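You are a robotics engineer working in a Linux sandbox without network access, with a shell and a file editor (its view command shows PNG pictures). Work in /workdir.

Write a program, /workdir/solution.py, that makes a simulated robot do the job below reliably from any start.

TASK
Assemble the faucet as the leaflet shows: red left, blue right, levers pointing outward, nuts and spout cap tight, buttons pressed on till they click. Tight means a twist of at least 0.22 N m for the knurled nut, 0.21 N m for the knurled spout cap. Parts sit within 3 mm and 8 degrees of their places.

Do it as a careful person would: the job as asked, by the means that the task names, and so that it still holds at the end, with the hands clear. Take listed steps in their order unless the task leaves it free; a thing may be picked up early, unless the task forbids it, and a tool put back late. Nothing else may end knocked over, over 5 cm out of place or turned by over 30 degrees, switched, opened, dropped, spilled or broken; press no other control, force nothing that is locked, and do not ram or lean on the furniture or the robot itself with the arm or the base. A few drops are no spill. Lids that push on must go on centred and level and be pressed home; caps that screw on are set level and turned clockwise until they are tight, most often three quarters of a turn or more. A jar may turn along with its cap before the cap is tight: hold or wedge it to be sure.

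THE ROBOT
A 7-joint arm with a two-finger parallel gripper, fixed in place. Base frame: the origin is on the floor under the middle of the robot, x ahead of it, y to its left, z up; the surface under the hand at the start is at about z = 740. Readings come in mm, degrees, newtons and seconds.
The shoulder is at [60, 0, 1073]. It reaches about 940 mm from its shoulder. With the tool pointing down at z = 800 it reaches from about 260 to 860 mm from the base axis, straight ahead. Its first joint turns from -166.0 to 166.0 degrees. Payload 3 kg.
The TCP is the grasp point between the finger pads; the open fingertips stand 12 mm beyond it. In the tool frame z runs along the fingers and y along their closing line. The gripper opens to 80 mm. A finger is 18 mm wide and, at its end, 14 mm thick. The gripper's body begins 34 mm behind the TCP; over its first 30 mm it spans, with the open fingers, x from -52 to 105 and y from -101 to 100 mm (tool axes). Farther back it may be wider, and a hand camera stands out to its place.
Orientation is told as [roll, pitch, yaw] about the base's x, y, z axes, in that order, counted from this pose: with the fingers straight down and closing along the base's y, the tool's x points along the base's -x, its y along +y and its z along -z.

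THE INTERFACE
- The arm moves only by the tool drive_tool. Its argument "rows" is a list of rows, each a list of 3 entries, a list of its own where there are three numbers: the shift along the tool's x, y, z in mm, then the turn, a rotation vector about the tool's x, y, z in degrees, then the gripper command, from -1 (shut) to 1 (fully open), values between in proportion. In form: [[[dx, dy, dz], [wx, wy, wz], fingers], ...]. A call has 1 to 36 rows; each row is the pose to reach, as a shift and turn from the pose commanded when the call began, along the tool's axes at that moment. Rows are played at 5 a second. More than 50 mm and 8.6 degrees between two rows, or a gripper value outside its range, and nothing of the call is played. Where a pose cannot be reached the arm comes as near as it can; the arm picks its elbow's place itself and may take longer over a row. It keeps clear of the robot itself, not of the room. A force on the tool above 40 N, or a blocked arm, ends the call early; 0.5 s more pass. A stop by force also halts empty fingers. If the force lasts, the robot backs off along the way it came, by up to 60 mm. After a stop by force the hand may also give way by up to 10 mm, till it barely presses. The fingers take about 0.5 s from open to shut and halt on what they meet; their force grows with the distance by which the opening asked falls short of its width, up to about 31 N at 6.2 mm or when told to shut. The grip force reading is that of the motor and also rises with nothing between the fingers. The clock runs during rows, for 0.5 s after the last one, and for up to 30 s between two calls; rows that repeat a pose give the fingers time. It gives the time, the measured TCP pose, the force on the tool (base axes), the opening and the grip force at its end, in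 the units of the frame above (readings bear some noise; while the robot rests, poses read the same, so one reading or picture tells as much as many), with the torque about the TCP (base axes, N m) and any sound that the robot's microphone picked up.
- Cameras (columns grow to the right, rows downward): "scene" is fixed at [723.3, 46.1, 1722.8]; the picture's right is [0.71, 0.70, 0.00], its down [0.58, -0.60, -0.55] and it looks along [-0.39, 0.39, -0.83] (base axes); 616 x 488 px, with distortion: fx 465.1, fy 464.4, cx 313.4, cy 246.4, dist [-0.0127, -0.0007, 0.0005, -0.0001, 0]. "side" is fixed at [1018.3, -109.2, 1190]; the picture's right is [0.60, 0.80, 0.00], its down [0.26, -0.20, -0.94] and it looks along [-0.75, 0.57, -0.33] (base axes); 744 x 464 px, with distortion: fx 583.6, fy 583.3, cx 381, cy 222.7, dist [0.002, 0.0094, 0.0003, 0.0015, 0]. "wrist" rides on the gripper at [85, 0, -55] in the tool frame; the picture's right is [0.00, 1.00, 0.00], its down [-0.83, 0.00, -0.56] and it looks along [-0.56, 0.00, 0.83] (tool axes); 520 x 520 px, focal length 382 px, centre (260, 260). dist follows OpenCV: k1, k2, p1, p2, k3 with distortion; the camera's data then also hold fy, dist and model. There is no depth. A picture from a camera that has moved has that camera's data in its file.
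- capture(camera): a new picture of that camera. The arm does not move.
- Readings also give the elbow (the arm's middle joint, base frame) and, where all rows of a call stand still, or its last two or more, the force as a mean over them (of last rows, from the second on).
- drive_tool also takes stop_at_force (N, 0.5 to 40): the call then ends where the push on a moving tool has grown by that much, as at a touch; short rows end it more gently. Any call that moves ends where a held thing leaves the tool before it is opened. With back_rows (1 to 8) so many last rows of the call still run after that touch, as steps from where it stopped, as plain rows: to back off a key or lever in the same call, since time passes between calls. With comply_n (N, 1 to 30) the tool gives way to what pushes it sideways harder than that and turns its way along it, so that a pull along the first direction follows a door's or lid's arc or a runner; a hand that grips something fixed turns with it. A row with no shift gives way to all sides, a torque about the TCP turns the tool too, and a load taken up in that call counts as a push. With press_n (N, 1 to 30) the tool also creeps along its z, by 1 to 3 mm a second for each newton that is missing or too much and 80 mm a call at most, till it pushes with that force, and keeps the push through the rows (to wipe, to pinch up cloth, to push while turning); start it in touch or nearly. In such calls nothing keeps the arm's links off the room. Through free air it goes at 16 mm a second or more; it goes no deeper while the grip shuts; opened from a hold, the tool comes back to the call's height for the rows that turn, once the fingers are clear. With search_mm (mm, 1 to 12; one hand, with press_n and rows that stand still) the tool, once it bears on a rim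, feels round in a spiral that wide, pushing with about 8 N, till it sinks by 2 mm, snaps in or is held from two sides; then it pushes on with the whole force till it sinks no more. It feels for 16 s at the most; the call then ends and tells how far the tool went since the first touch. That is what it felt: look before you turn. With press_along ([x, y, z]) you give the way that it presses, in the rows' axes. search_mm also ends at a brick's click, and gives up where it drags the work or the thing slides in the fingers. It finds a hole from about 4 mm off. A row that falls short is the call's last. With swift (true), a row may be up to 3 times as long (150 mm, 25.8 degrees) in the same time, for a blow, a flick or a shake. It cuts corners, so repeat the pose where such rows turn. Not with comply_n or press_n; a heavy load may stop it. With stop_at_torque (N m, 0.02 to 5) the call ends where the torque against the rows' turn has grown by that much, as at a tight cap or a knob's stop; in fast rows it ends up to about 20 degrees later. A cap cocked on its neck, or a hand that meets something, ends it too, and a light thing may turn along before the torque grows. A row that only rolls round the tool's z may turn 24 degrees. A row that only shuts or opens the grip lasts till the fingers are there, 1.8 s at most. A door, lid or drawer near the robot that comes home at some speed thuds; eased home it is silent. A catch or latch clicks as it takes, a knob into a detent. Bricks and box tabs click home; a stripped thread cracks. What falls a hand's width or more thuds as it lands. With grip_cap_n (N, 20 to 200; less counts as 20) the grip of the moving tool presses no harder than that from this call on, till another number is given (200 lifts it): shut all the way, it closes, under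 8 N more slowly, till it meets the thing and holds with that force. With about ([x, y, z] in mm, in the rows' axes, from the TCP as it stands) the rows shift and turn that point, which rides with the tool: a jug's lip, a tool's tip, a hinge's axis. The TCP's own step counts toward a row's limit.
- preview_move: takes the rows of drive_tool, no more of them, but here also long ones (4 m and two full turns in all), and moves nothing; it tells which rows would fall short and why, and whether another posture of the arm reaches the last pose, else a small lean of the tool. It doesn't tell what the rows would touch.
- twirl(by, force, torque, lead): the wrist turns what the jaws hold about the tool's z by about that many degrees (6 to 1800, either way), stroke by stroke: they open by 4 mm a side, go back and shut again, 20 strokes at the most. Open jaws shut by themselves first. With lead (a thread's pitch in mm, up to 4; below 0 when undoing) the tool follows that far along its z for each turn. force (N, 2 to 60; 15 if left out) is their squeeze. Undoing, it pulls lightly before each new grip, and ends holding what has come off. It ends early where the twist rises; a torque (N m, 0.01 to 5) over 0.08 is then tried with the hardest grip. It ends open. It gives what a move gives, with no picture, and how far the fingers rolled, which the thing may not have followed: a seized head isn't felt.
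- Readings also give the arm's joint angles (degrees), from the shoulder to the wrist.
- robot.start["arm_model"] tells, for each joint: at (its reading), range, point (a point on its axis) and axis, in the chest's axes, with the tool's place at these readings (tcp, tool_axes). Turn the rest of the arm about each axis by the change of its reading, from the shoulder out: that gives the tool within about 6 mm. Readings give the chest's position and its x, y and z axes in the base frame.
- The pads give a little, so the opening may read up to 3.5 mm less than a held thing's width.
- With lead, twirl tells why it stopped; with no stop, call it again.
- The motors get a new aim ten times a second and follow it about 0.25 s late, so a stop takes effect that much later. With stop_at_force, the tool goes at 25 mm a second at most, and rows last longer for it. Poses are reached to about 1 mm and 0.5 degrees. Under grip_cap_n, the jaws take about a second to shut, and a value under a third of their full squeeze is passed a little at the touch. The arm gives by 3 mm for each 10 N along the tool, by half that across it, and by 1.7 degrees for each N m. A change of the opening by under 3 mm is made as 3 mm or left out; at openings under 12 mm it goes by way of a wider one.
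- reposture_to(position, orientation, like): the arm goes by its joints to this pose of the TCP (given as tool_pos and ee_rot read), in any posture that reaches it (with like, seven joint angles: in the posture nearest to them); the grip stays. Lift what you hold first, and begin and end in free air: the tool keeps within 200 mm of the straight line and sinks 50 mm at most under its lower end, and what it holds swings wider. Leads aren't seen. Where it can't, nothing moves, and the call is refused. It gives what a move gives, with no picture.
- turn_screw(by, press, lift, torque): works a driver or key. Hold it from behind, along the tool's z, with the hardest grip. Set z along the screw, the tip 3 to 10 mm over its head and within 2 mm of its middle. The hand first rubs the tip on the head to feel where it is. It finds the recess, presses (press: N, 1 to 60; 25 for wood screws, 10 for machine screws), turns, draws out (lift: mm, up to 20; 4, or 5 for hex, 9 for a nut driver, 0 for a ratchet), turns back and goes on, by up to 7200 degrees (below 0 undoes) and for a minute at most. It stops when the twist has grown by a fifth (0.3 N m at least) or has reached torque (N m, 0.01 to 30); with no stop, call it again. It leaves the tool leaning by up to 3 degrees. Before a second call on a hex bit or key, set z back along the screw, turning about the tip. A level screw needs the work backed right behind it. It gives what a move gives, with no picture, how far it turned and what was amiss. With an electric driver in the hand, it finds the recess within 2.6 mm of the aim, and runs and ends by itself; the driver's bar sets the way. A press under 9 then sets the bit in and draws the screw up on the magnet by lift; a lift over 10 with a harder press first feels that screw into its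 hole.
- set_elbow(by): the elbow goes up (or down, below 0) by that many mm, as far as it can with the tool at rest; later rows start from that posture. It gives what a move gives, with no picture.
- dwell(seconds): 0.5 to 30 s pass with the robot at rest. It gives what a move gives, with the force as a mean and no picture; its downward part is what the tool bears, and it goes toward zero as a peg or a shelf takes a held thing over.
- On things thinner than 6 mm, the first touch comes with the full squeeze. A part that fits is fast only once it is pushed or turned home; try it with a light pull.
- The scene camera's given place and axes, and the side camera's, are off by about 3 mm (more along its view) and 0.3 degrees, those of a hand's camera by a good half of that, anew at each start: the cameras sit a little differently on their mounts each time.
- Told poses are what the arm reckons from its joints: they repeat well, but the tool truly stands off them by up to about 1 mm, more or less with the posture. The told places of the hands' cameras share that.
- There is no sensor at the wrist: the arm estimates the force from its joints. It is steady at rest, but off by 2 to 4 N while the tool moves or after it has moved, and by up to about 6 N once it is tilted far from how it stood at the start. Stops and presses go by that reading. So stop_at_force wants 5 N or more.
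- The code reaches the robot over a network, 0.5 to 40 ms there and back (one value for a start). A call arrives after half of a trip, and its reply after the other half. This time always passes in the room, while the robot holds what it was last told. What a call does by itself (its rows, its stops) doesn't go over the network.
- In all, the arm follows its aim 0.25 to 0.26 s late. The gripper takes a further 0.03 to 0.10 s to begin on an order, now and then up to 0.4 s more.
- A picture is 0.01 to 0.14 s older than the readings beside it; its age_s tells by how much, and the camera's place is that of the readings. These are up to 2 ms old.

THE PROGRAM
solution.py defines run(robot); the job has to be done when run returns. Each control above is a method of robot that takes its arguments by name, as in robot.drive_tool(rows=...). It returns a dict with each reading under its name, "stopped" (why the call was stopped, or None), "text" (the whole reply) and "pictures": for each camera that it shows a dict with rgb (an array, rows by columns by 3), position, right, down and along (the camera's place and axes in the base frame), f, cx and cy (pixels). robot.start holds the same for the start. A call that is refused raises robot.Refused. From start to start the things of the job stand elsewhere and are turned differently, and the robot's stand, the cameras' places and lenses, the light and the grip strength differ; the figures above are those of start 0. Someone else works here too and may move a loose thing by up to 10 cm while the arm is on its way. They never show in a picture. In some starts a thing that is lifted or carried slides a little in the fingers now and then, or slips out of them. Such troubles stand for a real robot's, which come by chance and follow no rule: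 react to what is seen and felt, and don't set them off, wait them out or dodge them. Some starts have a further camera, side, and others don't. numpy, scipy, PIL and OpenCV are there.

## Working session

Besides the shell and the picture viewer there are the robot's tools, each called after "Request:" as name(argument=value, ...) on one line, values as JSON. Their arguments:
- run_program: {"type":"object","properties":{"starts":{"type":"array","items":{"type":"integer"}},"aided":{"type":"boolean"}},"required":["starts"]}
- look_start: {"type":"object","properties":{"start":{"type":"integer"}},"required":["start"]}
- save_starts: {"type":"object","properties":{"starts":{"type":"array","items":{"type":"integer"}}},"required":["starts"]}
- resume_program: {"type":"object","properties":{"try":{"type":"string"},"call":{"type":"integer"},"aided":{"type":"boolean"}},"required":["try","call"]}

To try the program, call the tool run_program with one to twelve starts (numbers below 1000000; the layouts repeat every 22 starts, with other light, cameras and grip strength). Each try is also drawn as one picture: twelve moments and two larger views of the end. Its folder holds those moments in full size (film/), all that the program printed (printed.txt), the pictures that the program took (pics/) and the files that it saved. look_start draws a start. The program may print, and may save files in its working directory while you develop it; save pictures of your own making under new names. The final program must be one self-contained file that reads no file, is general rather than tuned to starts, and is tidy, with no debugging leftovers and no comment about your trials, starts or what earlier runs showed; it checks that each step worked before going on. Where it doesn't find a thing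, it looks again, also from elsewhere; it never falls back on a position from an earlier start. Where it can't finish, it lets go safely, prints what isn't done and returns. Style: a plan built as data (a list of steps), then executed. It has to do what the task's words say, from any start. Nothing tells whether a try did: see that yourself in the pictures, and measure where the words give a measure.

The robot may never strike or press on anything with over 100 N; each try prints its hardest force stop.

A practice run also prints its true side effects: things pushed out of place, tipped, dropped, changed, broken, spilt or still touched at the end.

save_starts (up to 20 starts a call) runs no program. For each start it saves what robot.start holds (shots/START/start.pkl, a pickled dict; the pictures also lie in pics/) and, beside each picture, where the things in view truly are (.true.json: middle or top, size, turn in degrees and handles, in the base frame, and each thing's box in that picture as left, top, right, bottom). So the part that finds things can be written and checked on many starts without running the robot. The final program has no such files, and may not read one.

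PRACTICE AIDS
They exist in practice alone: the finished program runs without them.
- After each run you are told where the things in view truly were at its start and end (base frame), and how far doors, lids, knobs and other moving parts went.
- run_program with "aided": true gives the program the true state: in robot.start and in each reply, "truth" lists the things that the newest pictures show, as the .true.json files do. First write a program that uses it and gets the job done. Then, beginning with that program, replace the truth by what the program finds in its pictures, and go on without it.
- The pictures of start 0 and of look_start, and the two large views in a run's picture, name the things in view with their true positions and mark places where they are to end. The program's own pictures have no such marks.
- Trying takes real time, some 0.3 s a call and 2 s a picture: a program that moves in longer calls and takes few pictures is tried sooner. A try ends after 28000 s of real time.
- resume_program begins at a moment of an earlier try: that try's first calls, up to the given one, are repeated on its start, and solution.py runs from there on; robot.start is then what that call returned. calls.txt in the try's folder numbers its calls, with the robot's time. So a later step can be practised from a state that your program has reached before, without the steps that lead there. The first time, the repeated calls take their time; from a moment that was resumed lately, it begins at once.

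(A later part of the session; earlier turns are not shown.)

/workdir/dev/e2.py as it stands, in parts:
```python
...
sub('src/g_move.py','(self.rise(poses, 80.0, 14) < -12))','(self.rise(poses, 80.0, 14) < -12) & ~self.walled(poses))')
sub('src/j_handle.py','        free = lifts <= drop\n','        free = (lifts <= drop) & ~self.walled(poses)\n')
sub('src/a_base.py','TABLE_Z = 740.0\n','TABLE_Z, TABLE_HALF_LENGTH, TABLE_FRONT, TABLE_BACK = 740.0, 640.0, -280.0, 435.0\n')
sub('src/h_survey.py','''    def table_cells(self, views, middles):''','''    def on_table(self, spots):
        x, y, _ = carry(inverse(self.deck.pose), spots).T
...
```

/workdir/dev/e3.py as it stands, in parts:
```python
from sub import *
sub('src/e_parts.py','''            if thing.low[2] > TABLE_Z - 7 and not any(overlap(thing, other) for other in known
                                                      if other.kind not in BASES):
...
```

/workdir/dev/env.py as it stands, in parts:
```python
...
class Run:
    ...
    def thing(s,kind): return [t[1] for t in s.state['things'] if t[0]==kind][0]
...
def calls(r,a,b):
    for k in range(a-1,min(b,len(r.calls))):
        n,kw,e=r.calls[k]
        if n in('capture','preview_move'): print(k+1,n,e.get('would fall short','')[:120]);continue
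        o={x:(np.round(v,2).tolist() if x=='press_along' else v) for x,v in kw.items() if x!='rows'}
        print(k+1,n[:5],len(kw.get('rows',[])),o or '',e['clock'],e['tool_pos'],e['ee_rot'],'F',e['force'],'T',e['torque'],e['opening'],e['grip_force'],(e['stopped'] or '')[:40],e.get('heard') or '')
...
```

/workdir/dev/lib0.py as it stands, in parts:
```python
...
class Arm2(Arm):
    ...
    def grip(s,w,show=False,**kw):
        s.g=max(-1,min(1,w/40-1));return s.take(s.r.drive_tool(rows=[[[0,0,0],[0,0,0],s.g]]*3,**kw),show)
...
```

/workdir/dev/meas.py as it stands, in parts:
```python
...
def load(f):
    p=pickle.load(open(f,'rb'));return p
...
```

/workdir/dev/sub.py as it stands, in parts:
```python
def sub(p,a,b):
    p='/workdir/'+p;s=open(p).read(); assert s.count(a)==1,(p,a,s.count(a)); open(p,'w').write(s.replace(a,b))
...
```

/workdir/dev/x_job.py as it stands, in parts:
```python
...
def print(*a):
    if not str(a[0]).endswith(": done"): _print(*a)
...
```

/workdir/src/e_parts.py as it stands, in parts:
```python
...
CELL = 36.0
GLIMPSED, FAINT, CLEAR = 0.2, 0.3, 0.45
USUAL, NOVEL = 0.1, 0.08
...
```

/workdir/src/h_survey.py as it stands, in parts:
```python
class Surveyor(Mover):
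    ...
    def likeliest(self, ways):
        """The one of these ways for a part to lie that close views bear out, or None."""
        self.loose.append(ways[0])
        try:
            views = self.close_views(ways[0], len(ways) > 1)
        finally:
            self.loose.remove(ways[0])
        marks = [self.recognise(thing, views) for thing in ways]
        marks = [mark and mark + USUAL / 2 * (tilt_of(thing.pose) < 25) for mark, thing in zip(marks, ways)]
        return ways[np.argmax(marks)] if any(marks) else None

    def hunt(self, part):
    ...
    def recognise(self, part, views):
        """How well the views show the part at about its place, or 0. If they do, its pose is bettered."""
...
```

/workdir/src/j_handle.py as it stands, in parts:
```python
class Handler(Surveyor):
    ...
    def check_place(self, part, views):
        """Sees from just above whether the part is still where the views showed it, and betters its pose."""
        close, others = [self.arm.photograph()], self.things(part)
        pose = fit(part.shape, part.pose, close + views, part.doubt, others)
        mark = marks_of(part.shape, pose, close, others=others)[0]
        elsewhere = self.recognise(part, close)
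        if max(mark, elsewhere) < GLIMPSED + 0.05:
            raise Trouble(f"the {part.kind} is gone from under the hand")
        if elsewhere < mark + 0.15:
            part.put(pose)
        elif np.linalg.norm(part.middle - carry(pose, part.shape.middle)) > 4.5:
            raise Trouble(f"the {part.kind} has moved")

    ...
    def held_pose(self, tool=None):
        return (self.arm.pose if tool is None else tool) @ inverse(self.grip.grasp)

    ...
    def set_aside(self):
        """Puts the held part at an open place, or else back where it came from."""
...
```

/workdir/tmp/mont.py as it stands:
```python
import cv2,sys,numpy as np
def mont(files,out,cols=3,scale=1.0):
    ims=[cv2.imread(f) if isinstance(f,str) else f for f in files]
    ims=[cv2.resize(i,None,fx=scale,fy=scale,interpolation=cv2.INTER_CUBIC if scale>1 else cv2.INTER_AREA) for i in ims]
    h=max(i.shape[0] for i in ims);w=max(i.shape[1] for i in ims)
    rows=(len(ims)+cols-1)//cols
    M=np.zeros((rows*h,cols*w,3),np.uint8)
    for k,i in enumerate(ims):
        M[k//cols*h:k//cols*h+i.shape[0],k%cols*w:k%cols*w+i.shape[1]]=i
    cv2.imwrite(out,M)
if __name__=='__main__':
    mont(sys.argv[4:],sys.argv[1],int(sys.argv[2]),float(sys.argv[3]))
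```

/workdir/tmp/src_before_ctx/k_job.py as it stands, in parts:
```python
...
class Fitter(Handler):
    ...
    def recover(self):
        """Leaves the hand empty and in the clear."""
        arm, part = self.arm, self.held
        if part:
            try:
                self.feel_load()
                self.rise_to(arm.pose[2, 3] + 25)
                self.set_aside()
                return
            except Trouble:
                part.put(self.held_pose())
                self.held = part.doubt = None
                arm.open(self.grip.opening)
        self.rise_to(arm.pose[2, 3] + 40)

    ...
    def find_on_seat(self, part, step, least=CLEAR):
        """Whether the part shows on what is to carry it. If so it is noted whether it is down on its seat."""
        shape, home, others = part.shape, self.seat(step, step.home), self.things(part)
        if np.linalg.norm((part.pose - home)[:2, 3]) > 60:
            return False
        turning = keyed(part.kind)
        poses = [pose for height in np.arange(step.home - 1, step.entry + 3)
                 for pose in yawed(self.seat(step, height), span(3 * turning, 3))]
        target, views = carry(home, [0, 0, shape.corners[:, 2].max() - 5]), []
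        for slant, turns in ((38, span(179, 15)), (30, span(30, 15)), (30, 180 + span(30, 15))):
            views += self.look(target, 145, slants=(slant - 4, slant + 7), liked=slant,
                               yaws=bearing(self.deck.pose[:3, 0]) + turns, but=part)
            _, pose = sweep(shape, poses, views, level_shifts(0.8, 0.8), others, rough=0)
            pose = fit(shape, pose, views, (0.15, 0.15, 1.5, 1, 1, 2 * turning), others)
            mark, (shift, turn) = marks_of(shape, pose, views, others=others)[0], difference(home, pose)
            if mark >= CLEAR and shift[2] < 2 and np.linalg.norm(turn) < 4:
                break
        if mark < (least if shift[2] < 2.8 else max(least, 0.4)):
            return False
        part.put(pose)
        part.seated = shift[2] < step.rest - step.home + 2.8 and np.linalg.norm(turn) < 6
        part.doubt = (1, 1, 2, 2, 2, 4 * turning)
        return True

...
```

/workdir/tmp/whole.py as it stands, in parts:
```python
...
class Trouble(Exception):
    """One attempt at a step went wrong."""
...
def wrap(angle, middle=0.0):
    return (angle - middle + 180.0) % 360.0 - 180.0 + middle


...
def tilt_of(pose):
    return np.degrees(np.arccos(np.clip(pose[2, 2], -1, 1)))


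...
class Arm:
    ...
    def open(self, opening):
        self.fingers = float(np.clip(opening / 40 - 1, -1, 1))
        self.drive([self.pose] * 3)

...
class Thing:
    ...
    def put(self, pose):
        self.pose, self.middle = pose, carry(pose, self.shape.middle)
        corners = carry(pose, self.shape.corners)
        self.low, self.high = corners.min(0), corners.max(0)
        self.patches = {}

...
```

```bash
cd /workdir/dev; cat > e4.py <<'EOF'
from sub import *
sub('src/j_handle.py','''            raise Trouble(f"the {part.kind} is gone from under the hand")''','''            part.doubt = None
            raise Trouble(f"the {part.kind} is gone from under the hand")''')
sub('src/k_job.py','''                self.set_aside()
                return
            except Trouble:
                part.put(self.held_pose())
                self.held = part.doubt = None
                arm.open(self.grip.opening)
''','''                self.set_aside()
            except Trouble:
                part.put(self.held_pose())
                arm.open(self.grip.opening)
            self.held = part.doubt = None
''')
sub('src/h_survey.py','''        marks = [self.recognise(thing, views) for thing in ways]
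        marks = [mark and mark + USUAL / 2 * (tilt_of(thing.pose) < 25) for mark, thing in zip(marks, ways)]
        return ways[np.argmax(marks)] if any(marks) else None
''','''        marks = [self.recognise(thing, views) + USUAL / 2 * (tilt_of(thing.pose) < 25) for thing in ways]
        return ways[np.argmax(marks)] if max(marks) >= LIKELY else None
''')
sub('src/e_parts.py','GLIMPSED, FAINT, CLEAR = 0.2, 0.3, 0.45','GLIMPSED, FAINT, LIKELY, CLEAR = 0.2, 0.3, 0.4, 0.45')
sub('src/k_job.py','max(least, 0.4)','max(least, LIKELY)')
EOF
python3 e4.py; cat > q.py <<'EOF'
from env import *
r=Run('023_start30')
pickle.dump([(n,kw,{k:v for k,v in e.items() if k not in('pic','truth')}) for n,kw,e in r.calls[:700]],open('/workdir/tmp/calls30.pkl','wb'))
calls(r,252,345)
EOF
OMP_NUM_THREADS=1 python3 q.py | cut -c1-210
```

```text
252 dwell 0 {'seconds': 0.5} 339.5 [377.0, 521.4, 930.6] [-0.1, 10.1, -15.1] F [0.2, 0.5, -1.1] T [0.02, 0.02, 0.04] 39.7 38.3  
253 capture 
254 drive 2  340.6 [376.4, 521.8, 920.2] [0.3, 9.6, -14.9] F [-0.6, 0.8, -1.2] T [-0.13, -0.04, 0.02] 39.7 39.0  
255 drive 2  341.5 [377.2, 520.5, 920.1] [-0.2, 9.7, -15.1] F [-0.8, 1.0, -1.0] T [-0.22, -0.03, 0.07] 39.7 39.1  
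256 drive 2  342.4 [376.3, 520.8, 919.6] [-0.2, 10.2, -15.0] F [-0.1, 0.0, -0.9] T [-0.02, -0.05, 0.03] 39.7 38.8  
257 drive 21 {'stop_at_force': 7} 347.1 [377.5, 520.4, 858.7] [0.0, 9.9, -15.0] F [0.1, 1.3, -0.1] T [-0.11, 0.02, 0.2] 39.7 39.2  
258 drive 3  348.2 [377.5, 520.4, 858.7] [0.0, 9.9, -15.0] F [0.3, 1.3, 0.3] T [-0.11, 0.03, 0.19] 49.6 0.1  
259 drive 3  349.3 [376.9, 520.3, 898.3] [0.2, 9.8, -14.9] F [-1.0, 1.0, -0.6] T [-0.08, 0.0, -0.07] 49.6 0.0  
260 drive 3  350.6 [376.9, 520.4, 898.3] [0.2, 9.8, -14.9] F [-0.9, 1.0, -0.8] T [-0.08, 0.01, -0.07] 53.8 0.1  
261 preview_move row 24, 25, 26, 27, 28, 29 (row 24: joint 7 at its end (1 is at the shoulder); short by 0.0 mm and 73.0 degrees; another
262 preview_move row 24, 25, 26, 27, 28, 29 (row 24: joint 7 at its end (1 is at the shoulder); short by 1.0 mm and 76.0 degrees; another
263 preview_move row 23, 24, 25, 26, 27, 28, 29, 30 (row 23: joint 7 at its end (1 is at the shoulder); short by 2.0 mm and 75.0 degrees;
264 preview_move row 23, 24, 25, 26, 27, 28, 29, 30 (row 23: joint 7 at its end (1 is at the shoulder); short by 1.0 mm and 80.0 degrees;
265 preview_move row 25, 26, 27, 28, 29, 30 (row 25: joint 7 at its end (1 is at the shoulder); short by 0.0 mm and 73.0 degrees; another
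266 preview_move row 25, 26, 27, 28, 29, 30 (row 25: joint 7 at its end (1 is at the shoulder); short by 1.0 mm and 76.0 degrees; another
267 preview_move row 25, 26, 27, 28 (row 25: joint 7 at its end (1 is at the shoulder); short by 0.0 mm and 70.0 degrees; another posture
268 preview_move row 25, 26, 27, 28 (row 25: joint 7 at its end (1 is at the shoulder); short by 1.0 mm and 70.0 degrees; another posture
269 preview_move row 26, 27, 28, 29 (row 26: joint 7 at its end (1 is at the shoulder); short by 0.0 mm and 70.0 degrees; another posture
270 preview_move row 26, 27, 28, 29 (row 26: joint 7 at its end (1 is at the shoulder); short by 1.0 mm and 70.0 degrees; another posture
271 preview_move row 24, 25, 26, 27, 28, 29, 30, 31 (row 24: joint 7 at its end (1 is at the shoulder); short by 2.0 mm and 75.0 degrees;
272 preview_move row 24, 25, 26, 27, 28, 29, 30, 31 (row 24: joint 7 at its end (1 is at the shoulder); short by 1.0 mm and 80.0 degrees;
273 drive 7  352.7 [376.6, 521.1, 1121.0] [0.2, 9.8, -14.9] F [0.7, 1.8, -0.9] T [-0.1, -0.01, 0.14] 53.8 0.1  
274 repos 0 {'position': [299.0404275790913, 393.01357989617253, 1122.9], 'orientation': [np.float64(0.0), np.float64(0.0), np.float64(58.69101476129934)], 'like': [58.69101476129934, -10, 0, 110, 0, 80, -45]} 
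275 preview_move 
276 drive 22  360.4 [372.4, 514.7, 920.2] [0.5, 42.9, 174.6] F [1.7, 0.8, -1.4] T [0.35, 0.13, 0.01] 53.8 0.1  
277 drive 3  362.3 [378.3, 521.2, 887.8] [-0.6, 45.1, 179.4] F [1.2, 0.1, -1.4] T [0.29, 0.2, 0.06] 53.8 0.2  
278 drive 12 {'stop_at_force': 8} 365.9 [375.9, 521.5, 842.6] [0.0, 44.9, 179.9] F [0.5, 0.5, -1.2] T [0.32, 0.02, 0.07] 53.8 0.2  
279 drive 2  366.8 [377.1, 520.4, 842.0] [0.1, 44.9, -179.6] F [0.6, 1.2, -1.6] T [0.28, 0.0, -0.04] 53.8 0.1  
280 drive 3  368.1 [377.0, 520.5, 842.1] [0.1, 44.9, -179.6] F [0.4, 1.1, -1.7] T [0.26, -0.02, -0.07] 40.3 39.0  
281 drive 22 {'stop_at_torque': 0.3} 373.5 [376.7, 520.5, 841.8] [0.2, 45.2, 99.8] F [0.4, -0.7, -0.6] T [0.08, 0.38, 0.26] 40.3 38.6 stopped in row 18: the torque grew by th 
282 drive 2  374.4 [376.7, 520.5, 841.7] [0.2, 45.1, 95.2] F [-1.3, 1.4, -2.1] T [-0.03, 0.21, 0.36] 40.3 38.8  
283 drive 3  375.5 [376.7, 520.5, 841.8] [0.2, 45.1, 95.2] F [-0.4, 1.4, -2.1] T [-0.01, 0.21, 0.38] 54.4 0.1  
284 drive 16  379.2 [376.6, 521.4, 842.4] [0.1, 44.9, -179.9] F [1.0, 0.6, -2.0] T [0.32, -0.02, 0.11] 54.4 0.1  
285 drive 3  380.5 [377.0, 520.8, 842.4] [0.2, 45.0, -180.0] F [1.1, 1.3, -1.8] T [0.32, 0.02, 0.05] 40.6 39.3  
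286 drive 18 {'stop_at_torque': 0.3} 384.6 [377.0, 520.7, 842.3] [0.2, 45.0, 150.0] F [-0.2, -2.5, -3.0] T [0.17, -0.16, 0.06] 40.6 39.0  
287 drive 3  385.9 [376.9, 521.5, 842.1] [-0.5, 44.9, 149.5] F [0.0, 0.2, -3.4] T [0.22, -0.14, 0.02] 54.4 0.1  
288 drive 6  387.6 [376.5, 520.1, 842.1] [0.2, 45.0, -179.6] F [0.5, 1.1, -1.6] T [0.29, 0.02, -0.03] 54.4 0.1  
289 drive 2  388.5 [377.1, 521.6, 842.4] [0.2, 45.0, -179.8] F [0.7, 0.4, -1.7] T [0.35, 0.05, 0.05] 54.4 0.1  
290 drive 3  389.8 [377.8, 520.7, 842.2] [0.3, 45.0, -179.8] F [1.0, -2.6, -1.3] T [0.38, 0.08, 0.07] 40.6 39.5  
291 drive 22 {'stop_at_torque': 0.3} 394.5 [377.0, 520.0, 842.0] [0.4, 45.0, 90.9] F [-0.6, 2.1, -2.1] T [-0.21, 0.11, 0.46] 40.6 38.8 stopped in row 19: the torque grew by th 
292 drive 2  395.4 [376.9, 520.0, 841.9] [0.4, 45.0, 85.9] F [-0.8, 2.0, -1.2] T [-0.06, 0.15, 0.34] 40.6 39.0  
293 drive 3  396.7 [376.9, 520.0, 841.9] [0.4, 45.0, 85.8] F [-0.6, 2.2, -1.6] T [-0.06, 0.16, 0.31] 53.4 0.1  
294 drive 18  400.8 [376.8, 520.8, 842.3] [-0.2, 44.9, 179.9] F [0.4, 1.5, -2.5] T [0.13, 0.18, 0.0] 53.4 0.1  
295 drive 3  402.1 [376.5, 520.5, 842.0] [-0.2, 44.9, 180.0] F [1.5, 0.8, -2.2] T [0.15, 0.24, 0.05] 40.3 39.4  
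296 drive 18 {'stop_at_torque': 0.3} 406.6 [376.5, 520.8, 841.9] [0.0, 45.0, 149.8] F [-1.6, -2.9, -2.5] T [0.28, -0.06, -0.06] 40.3 38.4  
297 drive 3  408.3 [376.5, 520.8, 841.8] [-0.1, 45.0, 149.8] F [0.3, 0.6, -2.5] T [0.23, -0.02, -0.07] 54.4 0.1  
298 drive 6  410.1 [377.0, 521.2, 842.4] [0.2, 45.1, -179.9] F [1.8, -0.2, -2.4] T [0.51, 0.03, 0.13] 54.4 0.3  
299 drive 3  411.4 [377.2, 520.6, 842.3] [0.3, 45.1, -179.8] F [-0.2, -4.2, -1.7] T [0.46, -0.04, 0.05] 40.3 39.4  
300 drive 22 {'stop_at_torque': 0.3} 416.5 [376.8, 520.6, 842.0] [0.4, 45.0, 93.6] F [-0.2, 0.4, -0.8] T [0.19, 0.07, 0.4] 40.3 39.3 stopped in row 18: the torque grew by th 
301 drive 2  417.4 [376.8, 520.6, 842.0] [0.5, 45.0, 88.8] F [-1.1, 1.1, -1.6] T [0.12, 0.09, 0.46] 40.3 38.5  
302 drive 3  418.7 [376.8, 520.6, 842.0] [0.5, 45.0, 88.8] F [-0.8, 1.3, -1.7] T [0.12, 0.08, 0.47] 54.4 0.0  
303 drive 18  422.9 [376.9, 521.1, 841.6] [0.0, 45.1, 179.8] F [0.2, 1.3, -2.2] T [0.17, -0.21, -0.13] 54.4 0.1  
304 drive 3  424.2 [376.4, 520.6, 841.9] [-0.1, 45.1, 179.9] F [0.0, 0.7, -2.3] T [0.16, -0.22, -0.12] 40.3 39.5  
305 drive 18 {'stop_at_torque': 0.3} 429.7 [376.5, 521.0, 841.7] [0.0, 45.1, 154.4] F [-0.5, -0.1, -2.4] T [0.35, -0.09, 0.26] 40.3 39.2 stopped in row 16: the torque grew by th 
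306 drive 3  431.1 [376.4, 520.9, 841.7] [0.0, 45.1, 154.7] F [-0.1, -0.1, -2.5] T [0.32, -0.1, 0.28] 54.4 0.1  
307 drive 5  432.6 [376.5, 520.4, 841.8] [0.3, 45.0, -179.6] F [0.1, 1.0, -1.7] T [0.21, 0.12, 0.03] 54.4 0.0  
308 drive 3  433.9 [376.9, 520.6, 842.1] [0.3, 45.0, -179.7] F [-0.3, 0.0, -1.5] T [0.22, 0.11, 0.03] 40.3 39.1  
309 drive 18 {'stop_at_torque': 0.3} 438.0 [376.9, 520.6, 842.0] [0.2, 45.0, 150.2] F [0.1, -3.4, -1.4] T [0.06, 0.26, -0.01] 40.3 38.8  
310 drive 3  439.7 [376.9, 520.6, 842.0] [0.3, 45.0, 150.2] F [1.8, 0.5, -2.3] T [0.29, 0.16, -0.01] 54.4 0.1  
311 drive 6  441.4 [376.8, 521.7, 842.5] [-0.6, 45.1, 179.5] F [0.0, 0.8, -1.8] T [0.28, 0.12, -0.05] 54.4 0.0  
312 drive 3  442.7 [377.2, 520.6, 842.5] [-0.4, 45.1, 179.6] F [0.5, -2.5, -0.5] T [0.15, 0.12, -0.02] 40.3 39.6  
313 drive 22 {'stop_at_torque': 0.3} 449.5 [376.9, 520.8, 842.1] [-0.3, 45.1, 75.8] F [0.4, -0.7, -0.6] T [-0.13, 0.31, 0.33] 40.3 38.2 stopped in row 22: the torque grew by th 
314 drive 2  450.4 [376.9, 520.8, 842.1] [-0.3, 45.1, 70.8] F [-0.9, 0.3, -1.0] T [-0.01, 0.01, 0.37] 40.3 39.4  
315 drive 3  451.7 [376.8, 520.8, 842.1] [-0.3, 45.1, 70.8] F [-0.6, 0.5, -1.4] T [0.0, 0.03, 0.38] 54.4 0.0  
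316 drive 22  456.6 [376.8, 520.6, 841.6] [0.1, 45.1, 179.8] F [1.4, 0.5, -1.8] T [0.33, 0.18, -0.06] 54.4 0.1  
317 drive 3  457.9 [376.6, 520.7, 841.5] [0.2, 45.1, -179.9] F [1.7, 0.6, -1.9] T [0.26, 0.14, 0.02] 39.4 39.0  
318 drive 18 {'stop_at_torque': 0.3} 462.4 [376.6, 520.9, 841.4] [0.2, 45.0, 150.0] F [-3.1, -2.9, -0.8] T [0.17, 0.14, -0.07] 39.4 39.0  
319 drive 3  463.8 [377.2, 521.3, 843.3] [0.1, 45.0, 149.9] F [0.0, 0.1, -1.1] T [0.44, 0.04, 0.08] 53.4 0.1  
320 drive 6  465.5 [376.2, 520.2, 841.3] [-0.1, 45.0, -179.7] F [1.1, 0.9, -2.6] T [0.21, 0.03, -0.03] 53.4 0.0  
321 drive 2  466.4 [377.8, 521.4, 842.6] [-0.1, 45.0, 179.6] F [0.9, 0.6, -2.0] T [0.25, -0.01, 0.01] 53.4 0.0  
322 drive 2  467.3 [376.7, 521.5, 841.6] [-0.1, 45.0, -179.9] F [1.3, 1.1, -2.0] T [0.18, -0.08, 0.09] 53.4 0.0  
323 drive 2  468.2 [376.6, 520.6, 842.6] [-0.1, 45.0, -179.9] F [1.6, 1.1, -2.3] T [0.19, 0.01, 0.07] 53.4 0.1  
324 drive 3  469.5 [376.6, 520.6, 842.6] [-0.1, 45.0, -180.0] F [1.6, 0.9, -2.2] T [0.21, 0.0, 0.07] 39.7 38.9  
325 drive 22 {'stop_at_torque': 0.3} 473.9 [376.8, 521.2, 842.4] [-0.1, 45.0, 99.5] F [-0.3, 0.1, -0.6] T [0.24, 0.41, 0.18] 39.4 39.0 stopped in row 17: the torque grew by th 
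326 drive 2  474.8 [376.8, 521.2, 842.4] [-0.1, 45.0, 94.8] F [-1.2, 0.5, -1.1] T [0.35, 0.15, 0.25] 39.4 38.6  
327 drive 3  476.1 [376.8, 521.2, 842.4] [-0.1, 45.0, 94.7] F [-0.4, 0.3, -1.2] T [0.23, 0.11, 0.23] 53.4 0.0  
328 drive 17  480.0 [376.9, 520.7, 841.4] [0.4, 45.1, -179.9] F [0.2, 0.9, -1.4] T [0.11, -0.02, 0.04] 53.4 0.2  
329 drive 2  480.9 [376.5, 521.3, 843.1] [-0.6, 44.8, 179.8] F [-0.2, 0.2, -1.4] T [0.42, 0.02, 0.02] 53.4 0.1  
330 drive 2  481.8 [377.3, 521.3, 842.1] [0.4, 45.1, -179.5] F [-0.5, 0.6, -0.8] T [0.34, 0.01, 0.04] 53.4 0.1  
331 drive 3  483.1 [377.7, 520.6, 842.3] [0.4, 45.1, 179.9] F [1.9, -0.5, -0.9] T [0.36, 0.14, 0.04] 39.7 38.7  
332 drive 18 {'stop_at_torque': 0.3} 487.6 [377.5, 520.2, 842.1] [0.4, 45.1, 150.5] F [3.5, -2.9, -1.2] T [0.02, 0.28, 0.16] 39.7 39.3  
333 drive 3  489.3 [377.6, 520.2, 842.1] [0.5, 45.1, 150.5] F [-0.1, 0.7, -1.9] T [0.19, 0.07, 0.13] 53.8 0.0  
334 drive 6  491.0 [375.3, 521.3, 841.9] [-0.8, 45.1, 179.8] F [0.8, 1.7, -2.5] T [0.16, 0.12, -0.21] 53.8 0.0  
335 drive 2  491.9 [377.0, 522.0, 841.9] [-0.1, 44.9, 179.6] F [-0.1, 1.2, -2.5] T [0.12, -0.01, -0.18] 53.8 0.0  
336 drive 2  492.8 [376.8, 520.7, 842.9] [-0.1, 44.9, -179.9] F [0.0, 0.8, -2.9] T [0.19, -0.01, -0.23] 53.8 0.1  
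337 drive 3  494.2 [376.8, 520.5, 842.9] [-0.1, 44.9, -179.9] F [0.0, 1.1, -2.9] T [0.17, -0.08, -0.29] 39.4 39.1  
338 drive 22 {'stop_at_torque': 0.3} 497.4 [376.8, 520.7, 842.7] [-0.1, 45.1, 139.2] F [1.9, 1.7, -1.5] T [0.44, 0.27, 0.18] 39.4 38.8 stopped in row 9: the torque grew by the 
339 drive 2  498.3 [376.8, 520.8, 842.7] [-0.1, 45.1, 134.1] F [0.5, 0.7, -2.5] T [0.11, -0.09, -0.04] 39.4 38.2  
340 drive 3  499.6 [376.8, 520.8, 842.7] [-0.1, 45.1, 134.1] F [0.8, 1.2, -2.5] T [0.27, 0.08, -0.01] 54.4 0.0  
341 drive 9  501.9 [376.1, 520.9, 842.4] [0.1, 45.0, -179.7] F [0.2, 0.5, -1.3] T [0.2, -0.01, 0.02] 54.4 0.1  
342 drive 3  503.2 [376.2, 520.6, 842.5] [0.2, 45.0, -179.7] F [0.6, 2.4, -1.3] T [0.14, -0.05, -0.01] 40.3 38.8  
343 drive 18 {'stop_at_torque': 0.3} 507.3 [376.2, 521.1, 842.4] [0.2, 45.1, 150.1] F [-3.7, -2.5, 0.5] T [0.22, -0.06, 0.03] 40.3 38.7  
344 drive 3  509.1 [376.2, 521.1, 842.4] [0.2, 45.1, 150.1] F [0.2, 1.8, -2.2] T [0.15, -0.08, 0.0] 54.4 0.1  
345 drive 6  510.8 [377.4, 521.0, 841.2] [-0.2, 45.0, 179.9] F [-0.2, 0.6, -2.1] T [0.32, -0.05, -0.12] 54.4 0.1  
```

```bash
cd /workdir/dev; cat > q.py <<'EOF'
from env import *
import os
for d in sorted(glob.glob('/workdir/runs/02[1-3]_start*')+glob.glob('/workdir/runs/018_start*')):
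    n=d.split('/')[-1];f=f'/workdir/tmp/slim_{n}.pkl'
    if not os.path.exists(f):
        try: r=Run(n)
        except Exception: continue
        pickle.dump(([(a,kw,{k:v for k,v in e.items() if k not in('pic',)}) for a,kw,e in r.calls],{k:v[0] for k,v in r.L['states'].items()}),open(f,'wb'));del r
    C,S=pickle.load(open(f,'rb'))
    out=[];wound=0;last=None
    for k,(a,kw,e) in enumerate(C):
        if k in S: 
            if out: print(n,last,' '.join(out))
            out=[];wound=0;last=S[k]
        if 'stop_at_torque' in kw:
            m=k+1
            while C[m][2]['opening']<46: m+=1
            wound+=wrap(C[k-1][2]['ee_rot'][2]-C[m][2]['ee_rot'][2])
            if e['stopped']: out.append(f"{wound:.0f}:{C[m-1][2]['torque'][2]-C[m][2]['torque'][2]:.2f}{'*' if m>k+1 else ''}")
EOF
OMP_NUM_THREADS=1 python3 q.py | cut -c1-260
```

```text
018_start14 left nut 697:-0.12* 1049:-0.08* 1057:-0.01 1185:0.29* 1199:-0.46
018_start14 right nut 49:-0.05* 161:0.02* 268:0.03* 520:0.03* 925:-0.04* 1176:0.68* 1187:-0.41
018_start16 left nut 230:0.03* 492:0.01* 994:-0.05* 1100:0.43* 1108:0.44
018_start16 right nut 1100:0.66* 1100:-0.09
018_start17 left nut 190:0.00* 724:0.04* 735:-0.04 864:-0.01* 1207:0.03* 1208:-0.21
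018_start17 right nut 938:-0.03* 1229:0.54* 1233:0.03
018_start20 left nut 1132:0.22* 1133:-0.26
018_start20 right nut 175:0.03* 1170:0.03* 1211:0.33* 1212:0.16
021_start23 left nut 1128:0.57* 1138:-0.44
021_start23 right nut 146:0.03* 583:0.00* 1241:0.83* 1245:-0.49
021_start25 left nut 105:0.01* 1139:0.47* 1149:-0.31
021_start25 right nut 1232:0.41* 1233:-0.29
021_start26 left nut 158:0.02* 185:-0.03 938:-0.04* 1113:-0.05* 1179:0.65* 1184:-0.39
021_start26 right nut 89:-0.05* 453:0.00* 653:-0.02* 1194:0.42* 1196:0.16
021_start28 left nut 45:0.00* 410:0.00* 719:-0.01* 1219:0.43* 1234:0.16
021_start28 right nut 71:-0.02* 156:-0.02* 1203:0.67* 1204:-0.19
021_start29 left nut 223:-0.01* 300:0.01* 427:0.00* 1204:0.32* 1207:0.12
021_start29 right nut 1233:0.40* 1233:-0.08
023_start30 left nut 85:-0.02* 210:0.03* 332:-0.01* 357:-0.02 496:-0.01* 611:0.02* 687:-0.03* 810:0.03* 926:-0.02* 1153:0.34* 1160:0.47* 1160:-0.03
023_start30 right nut 155:0.01* 1217:0.62* 1221:-0.44
023_start31 left nut 262:0.01* 493:-0.01* 593:0.05* 701:-0.05* 803:0.04* 978:-0.04* 1073:-0.07* 1093:-0.27
023_start31 right nut 488:-0.02* 1231:0.56* 1232:0.03
023_start32 left nut 101:0.03* 1109:0.45* 1110:0.20
023_start32 right nut 1221:0.05* 1227:-0.09
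023_start35 left nut 896:0.04* 1220:0.40* 1245:0.42
023_start35 right nut 188:-0.01* 787:-0.01* 1197:0.42* 1200:-0.20
023_start38 left nut 1106:0.27* 1115:-0.01
023_start38 right nut 1104:0.39* 1112:-0.15
```

```bash
cd /workdir/dev; cat > q.py <<'EOF'
from env import *
class R: pass
for n,step in (('021_start23','left bell cover'),('023_start31','right nut'),('023_start32','left bell cover'),('021_start29','left bell cover')):
    C,S=pickle.load(open(f'/workdir/tmp/slim_{n}.pkl','rb'));end=[k for k,v in S.items() if v==step][0]
    k=[k for k in range(end) if 'stop_at_torque' in C[k][1]][-2]
    print(n)
    for i in range(k-1,k+10):
        a,kw,e=C[i]
        if a=='drive_tool': print(' ',i+1,len(kw['rows']),'aim',round(np.linalg.norm(kw['rows'][-1][1]),1),e['clock'],e['tool_pos'],e['ee_rot'],'F',e['force'],'T',e['torque'],e['opening'],(e['stopped'] or '')[:200])
EOF
OMP_NUM_THREADS=1 python3 q.py | cut -c1-330; ls ../runs/023_start31; cat x_nut.py
```

```text
021_start23
  417 3 aim 0.0 690.7 [449.7, 376.4, 843.2] [-0.3, 45.2, 39.7] F [-0.2, -0.8, 3.4] T [-0.06, -0.36, -0.05] 39.4 
  418 22 aim 73.2 695.3 [449.8, 376.7, 843.0] [-0.3, 45.2, -22.3] F [-2.1, -1.9, 2.0] T [-0.43, -0.16, -0.28] 39.4 stopped in row 20: the torque grew by the amount asked; the commanded pose is now the measured one
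  419 2 aim 5.0 696.2 [449.8, 376.7, 843.0] [-0.3, 45.1, -25.4] F [2.1, -0.3, 0.3] T [-0.18, 0.02, 0.65] 39.4 
  420 3 aim 0.0 697.6 [449.7, 376.6, 843.0] [-0.3, 45.1, -26.5] F [-0.4, -3.3, 1.9] T [0.05, -0.14, -0.18] 54.2 
  421 13 aim 66.3 700.7 [450.2, 375.5, 842.5] [0.0, 45.2, 39.9] F [0.5, -0.9, 0.8] T [-0.14, -0.12, -0.21] 54.2 
  422 3 aim 0.0 702.1 [450.1, 376.6, 842.5] [0.0, 45.2, 39.8] F [-0.9, -0.6, 1.3] T [-0.08, -0.33, -0.23] 39.7 
  423 18 aim 29.8 703.4 [450.2, 376.7, 842.5] [0.0, 45.1, 35.3] F [0.1, -1.6, 1.0] T [-0.19, -0.22, -0.7] 39.4 stopped in row 5: the torque grew by the amount asked; the commanded pose is now the measured one
  424 3 aim 0.0 704.8 [450.2, 376.8, 842.5] [0.0, 45.1, 35.8] F [-0.8, -1.8, 1.7] T [-0.09, -0.37, -0.21] 54.2 
  425 2 aim 0.0 705.7 [450.1, 376.3, 888.3] [0.0, 45.0, 35.8] F [0.2, -1.4, -0.3] T [-0.13, -0.07, -0.21] 54.2 
  427 12 aim 45.2 708.8 [453.7, 377.7, 908.0] [-0.1, 0.7, 30.1] F [-0.6, -2.2, 1.3] T [0.23, -0.18, 0.11] 54.2 
023_start31
  379 3 aim 0.0 599.6 [-1.5, 585.2, 843.7] [0.1, 44.9, -170.0] F [-2.7, 1.1, -3.0] T [-0.04, -0.31, -0.23] 40.6 
  380 22 aim 73.3 605.3 [-1.7, 584.9, 843.5] [0.3, 44.9, 130.0] F [-2.5, -0.2, -2.9] T [-0.01, -0.42, 0.36] 40.6 stopped in row 19: the torque grew by the amount asked; the commanded pose is now the measured one
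  381 3 aim 5.0 606.4 [-1.7, 584.8, 843.4] [0.3, 44.9, 125.0] F [-2.8, -1.0, -2.0] T [-0.15, -0.37, 0.33] 40.6 
  382 3 aim 0.0 607.7 [-1.7, 584.8, 843.5] [0.3, 44.9, 125.0] F [-3.0, -0.4, -3.2] T [-0.11, -0.49, 0.4] 53.5 
  383 13 aim 65.2 611.0 [-2.4, 584.3, 843.6] [0.2, 45.2, -169.5] F [-2.9, 0.4, -2.2] T [0.04, -0.35, -0.08] 53.5 
  384 2 aim 0.4 611.9 [-1.2, 585.7, 843.3] [-0.3, 44.8, -170.5] F [-3.3, -0.1, -2.0] T [-0.08, -0.42, -0.06] 53.5 
  385 2 aim 0.4 612.8 [-2.1, 584.7, 843.2] [0.1, 45.1, -169.8] F [-3.6, 0.0, -1.9] T [-0.01, -0.4, -0.09] 53.5 
  386 3 aim 0.0 614.2 [-2.2, 585.0, 843.2] [0.1, 45.0, -169.8] F [-3.8, 0.3, -1.9] T [-0.03, -0.34, -0.07] 40.4 
  387 18 aim 30.1 617.4 [-2.2, 585.1, 843.2] [0.1, 45.0, 170.5] F [-2.2, 0.6, -2.0] T [-0.05, -0.36, -0.32] 40.4 stopped in row 13: the torque grew by the amount asked; the commanded pose is now the measured one
  388 3 aim 0.0 618.7 [-2.2, 585.1, 843.2] [0.1, 45.0, 170.5] F [-2.8, -1.0, -2.0] T [0.07, -0.39, -0.05] 54.3 
  389 2 aim 0.0 619.6 [-2.3, 584.8, 888.2] [0.1, 45.0, 170.5] F [-2.6, -0.3, -2.7] T [-0.03, -0.32, -0.07] 54.3 
023_start32
  488 22 aim 72.9 797.9 [306.9, -450.3, 843.2] [0.4, 45.1, -123.0] F [-2.0, -2.8, -1.9] T [-0.2, -0.19, -0.27] 39.9 
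  489 14 aim 46.7 802.8 [307.1, -450.4, 843.0] [0.0, 45.0, -169.8] F [-1.5, -2.2, -1.3] T [0.0, -0.35, -0.03] 39.9 stopped in row 14: the torque grew by the amount asked; the commanded pose is now the measured one
  490 2 aim 5.0 803.8 [307.1, -450.4, 843.0] [0.1, 45.1, -174.4] F [0.6, -1.6, -0.7] T [-0.27, -0.11, -0.03] 39.9 
  491 3 aim 0.0 805.1 [307.1, -450.3, 843.0] [0.1, 45.1, -174.9] F [2.6, -1.3, -0.5] T [-0.26, -0.19, -0.08] 53.8 
  492 22 aim 115.0 810.1 [307.0, -450.6, 844.1] [0.1, 44.9, -59.8] F [1.0, -2.1, -2.0] T [0.07, 0.18, -0.05] 53.8 
  493 2 aim 9.9 811.0 [307.0, -450.4, 843.8] [-0.4, 45.1, -50.2] F [1.1, -0.2, -2.8] T [0.02, 0.11, 0.1] 53.8 
  494 3 aim 0.0 812.3 [306.9, -450.5, 843.8] [-0.5, 45.1, -50.2] F [1.5, 0.1, -1.2] T [0.08, 0.19, 0.1] 39.3 
  495 18 aim 30.2 814.5 [306.9, -450.6, 843.8] [-0.2, 45.2, -55.5] F [0.8, -0.8, -1.7] T [0.24, 0.11, -0.03] 39.3 stopped in row 4: the torque grew by the amount asked; the commanded pose is now the measured one
  496 3 aim 0.0 815.8 [306.8, -450.6, 843.8] [-0.2, 45.2, -55.5] F [1.2, -0.5, -2.2] T [0.07, 0.1, 0.06] 54.5 
  497 2 aim 0.0 816.8 [307.0, -450.4, 888.1] [-0.3, 45.1, -55.5] F [1.9, 0.0, -2.7] T [-0.18, 0.21, 0.15] 54.5 
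021_start29
  420 3 aim 0.0 705.5 [534.9, -52.3, 842.3] [-0.2, 44.6, -0.3] F [-1.3, -1.5, 0.4] T [0.12, 0.07, 0.06] 39.8 
  421 22 aim 73.2 707.5 [535.1, -52.4, 842.4] [-0.1, 45.2, -20.0] F [-1.3, 0.8, 0.8] T [-0.01, -0.14, -0.04] 39.5 stopped in row 7: the torque grew by the amount asked; the commanded pose is now the measured one
  422 2 aim 5.0 708.5 [535.3, -52.4, 842.5] [-0.1, 45.2, -23.9] F [4.0, -0.3, -0.4] T [0.09, 0.29, 0.55] 39.5 
  423 3 aim 0.0 709.8 [535.0, -52.6, 842.4] [-0.1, 45.2, -24.7] F [-0.1, 0.6, 0.2] T [0.06, 0.12, 0.15] 54.2 
  424 4 aim 24.6 711.1 [534.8, -52.4, 842.4] [0.0, 45.0, 0.1] F [0.2, -0.5, -0.1] T [0.11, 0.24, 0.13] 54.2 
  425 3 aim 0.0 712.5 [534.7, -52.2, 843.2] [0.0, 44.9, 0.2] F [-1.6, -0.2, -1.2] T [0.22, 0.21, 0.07] 39.8 
  426 19 aim 30.2 713.4 [534.4, -52.2, 843.2] [-0.1, 45.0, 0.0] F [-0.7, -0.2, 1.5] T [0.17, 0.1, 0.01] 39.8 stopped in row 2: the torque grew by the amount asked; the commanded pose is now the measured one
  427 3 aim 0.0 714.7 [534.4, -52.2, 843.2] [0.0, 45.0, 0.0] F [-0.1, -0.3, 1.5] T [0.01, 0.1, 0.09] 53.8 
  428 2 aim 0.0 715.6 [534.2, -52.2, 888.2] [0.0, 44.9, 0.0] F [0.5, -0.7, -1.9] T [0.15, 0.34, 0.01] 53.8 
  430 12 aim 53.4 718.7 [539.0, -54.7, 909.0] [-0.1, 0.4, -30.0] F [-0.3, -0.7, 1.5] T [-0.01, 0.11, 0.07] 53.8 
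calls.txt
film
film.png
log.pkl
pics
printed.txt
solution.py
def body(robot):
    print([k for k in robot.start if k != 'pictures'])
    old = _pickle.load(open('/workdir/runs/014_start5/log.pkl', 'rb'))
    robot.start.setdefault('arm_model', old['start']['arm_model']); del old
    arm = Arm(robot); arm.fingers = -1.0
    def nut():
        t = robot.capture(camera='scene').get('truth') or []
        return [(o['yaw'], o['centre'][2]) for o in t if 'nut' in o['name'] and o['centre'][2] > 800]
    def tell(s): print(s, 'yaw', arm.reading['ee_rot'][2], 'Tz', arm.reading['torque'][2], 'grip', arm.reading['grip_force'], 'nut', nut(), str(arm.reading['stopped'])[:18])
    def turn(a, step, **o):
        p = arm.pose
        return arm.follow([turned(p, -a * UP, p[:3, 3])], turn=step, **o)
    home = arm.pose
    def again(**o):
        arm.open(54); arm.follow([home]); arm.settle(home, 0.8); arm.fingers = -1.0; arm.drive([arm.pose] * 6, **o)
    tell('start')
    turn(30, 5); tell('30')
    for k in range(5):
        turn(5, 2.5); tell('5')
    again(grip_cap_n=20); tell('cap20')
    turn(20, 2, stop_at_torque=0.3); tell('stop.3')
    again(); turn(20, 2, stop_at_torque=0.5); tell('stop.5')
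    again(); turn(20, 2); tell('slip20')
    again(grip_cap_n=200); tell('full')
    turn(20, 2, stop_at_torque=0.5); tell('stop.5')
    again(); turn(20, 2, stop_at_torque=0.7); tell('stop.7')
    again(); turn(20, 2); tell('slip full')
    arm.open(54); tell('open')
run = _wrap(body)
```

```bash
cd /workdir/dev; cut -c1-220 ../runs/015_start5/printed.txt; grep -l -i crack ../runs/*/printed.txt; tail -5 ../runs/023_start31/calls.txt | cut -c1-200
```

```text
['stopped', 'text', 'clock', 'tool_pos', 'ee_rot', 'force', 'mean force', 'torque', 'opening', 'grip_force', 'joint angles', 'elbow', "joints allow a turn about the tool's z of", 'chest position', 'chest axes', 'truth', 
start yaw -179.9 Tz -0.51 grip 35.6 nut [(-41.0, 838.0)] None
30 yaw 150.0 Tz -0.5 grip 35.1 nut [(-71.0, 838.0)] None
5 yaw 145.3 Tz -0.53 grip 35.1 nut [(-76.0, 838.0)] None
5 yaw 140.4 Tz -0.26 grip 35.5 nut [(-81.0, 838.0)] None
5 yaw 135.8 Tz -0.06 grip 34.6 nut [(-85.0, 838.0)] None
5 yaw 131.3 Tz 0.23 grip 35.1 nut [(-90.0, 838.0)] None
5 yaw 126.4 Tz 0.46 grip 35.1 nut [(-94.0, 838.0)] None
cap20 yaw 179.9 Tz -0.03 grip 17.6 nut [(-94.0, 838.0)] None
stop.3 yaw 179.3 Tz -0.58 grip 17.1 nut [(-94.0, 838.0)] stopped in row 2: 
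stop.5 yaw 175.8 Tz -0.66 grip 17.6 nut [(-94.0, 838.0)] stopped in row 3: 
slip20 yaw 160.2 Tz -0.35 grip 17.0 nut [(-94.0, 838.0)] None
full yaw 179.9 Tz -0.53 grip 34.8 nut [(-94.0, 838.0)] None
stop.5 yaw 179.5 Tz -0.41 grip 34.7 nut [(-95.0, 838.0)] stopped in row 2: 
stop.7 yaw 160.6 Tz -0.05 grip 32.2 nut [(-96.0, 838.0)] None
slip full yaw 160.5 Tz -0.33 grip 34.7 nut [(-96.0, 838.0)] None
open yaw 160.5 Tz -0.47 grip 0.2 nut [(-96.0, 838.0)] None
real 46 cpu 1 calls 53 pics 0
847 1444.5 s drive_tool
848 1446.0 s drive_tool
849 1447.0 s dwell
850 1447.0 s capture
851 1448.5 s drive_tool
```

```bash
cd /workdir/dev; cat > q.py <<'EOF'
from env import *
F=[];T=[]
for f in sorted(glob.glob('/workdir/tmp/slim_*.pkl')):
    C,S=pickle.load(open(f,'rb'))
    for k,(a,kw,e) in enumerate(C):
        if k in S: wound=0
        if 'stop_at_torque' in kw:
            m=k+1
            while C[m][2]['opening']<46: m+=1
            if m>k+1 and 'stop_at_torque' in C[k+1][1]: wound+=wrap(C[k-1][2]['ee_rot'][2]-e['ee_rot'][2]);continue
            wound+=wrap(C[k-1][2]['ee_rot'][2]-C[m][2]['ee_rot'][2])
            a,b=C[m-1][2],C[m][2];d=a['torque'][2]-b['torque'][2];s=wrap(a['ee_rot'][2]-b['ee_rot'][2])/1.7
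            if wound<1050: F.append((d,s,(d+s)/2,bool(e['stopped'])))
            elif m>k+1: T.append((round(d,2),round(s,2),round(a['grip_force'])))
F=np.array(F)
for st in (0,1): print(st,(F[:,3]==st).sum(),np.percentile(F[F[:,3]==st,:3],[0,1,10,50,90,99,100],axis=0).T)
print(T)
EOF
OMP_NUM_THREADS=1 python3 q.py | sed 's/np.float64//g'
```

```text
0 272 [[-0.35 -0.2  -0.09  0.    0.08  0.16  0.21]
 [-0.53 -0.29 -0.06  0.    0.06  0.29  0.29]
 [-0.29 -0.18 -0.06  0.    0.06  0.17  0.23]]
1 56 [[-0.12 -0.1  -0.05 -0.01  0.03  0.04  0.05]
 [-0.18 -0.11  0.    0.    0.    0.2   0.24]
 [-0.1  -0.08 -0.02 -0.    0.02  0.09  0.13]]
[(0.29, 0.29, 30), (0.68, 0.59, 30), (0.43, 0.29, 38), (0.66, 0.65, 39), (0.03, 0.29, 24), (0.54, 0.29, 22), (0.22, 0.0, 31), (0.03, 0.0, 32), (0.33, 0.41, 32), (0.57, 0.76, 44), (0.83, 0.65, 44), (0.47, 0.65, 32), (0.41, 0.35, 33), (0.65, 0.59, 32), (0.42, 0.65, 32), (0.43, 0.47, 22), (0.67, 0.59, 22), (0.32, 0.29, 37), (0.4, 0.47, 34), (0.34, 0.59, 39), (0.47, 0.65, 37), (0.62, 0.59, 39), (-0.07, 0.0, 22), (0.56, 0.29, 22), (0.45, 0.59, 23), (0.05, 0.29, 23), (0.4, 0.47, 35), (0.42, 0.59, 36), (0.27, 0.29, 26), (0.39, 0.29, 27)]
```

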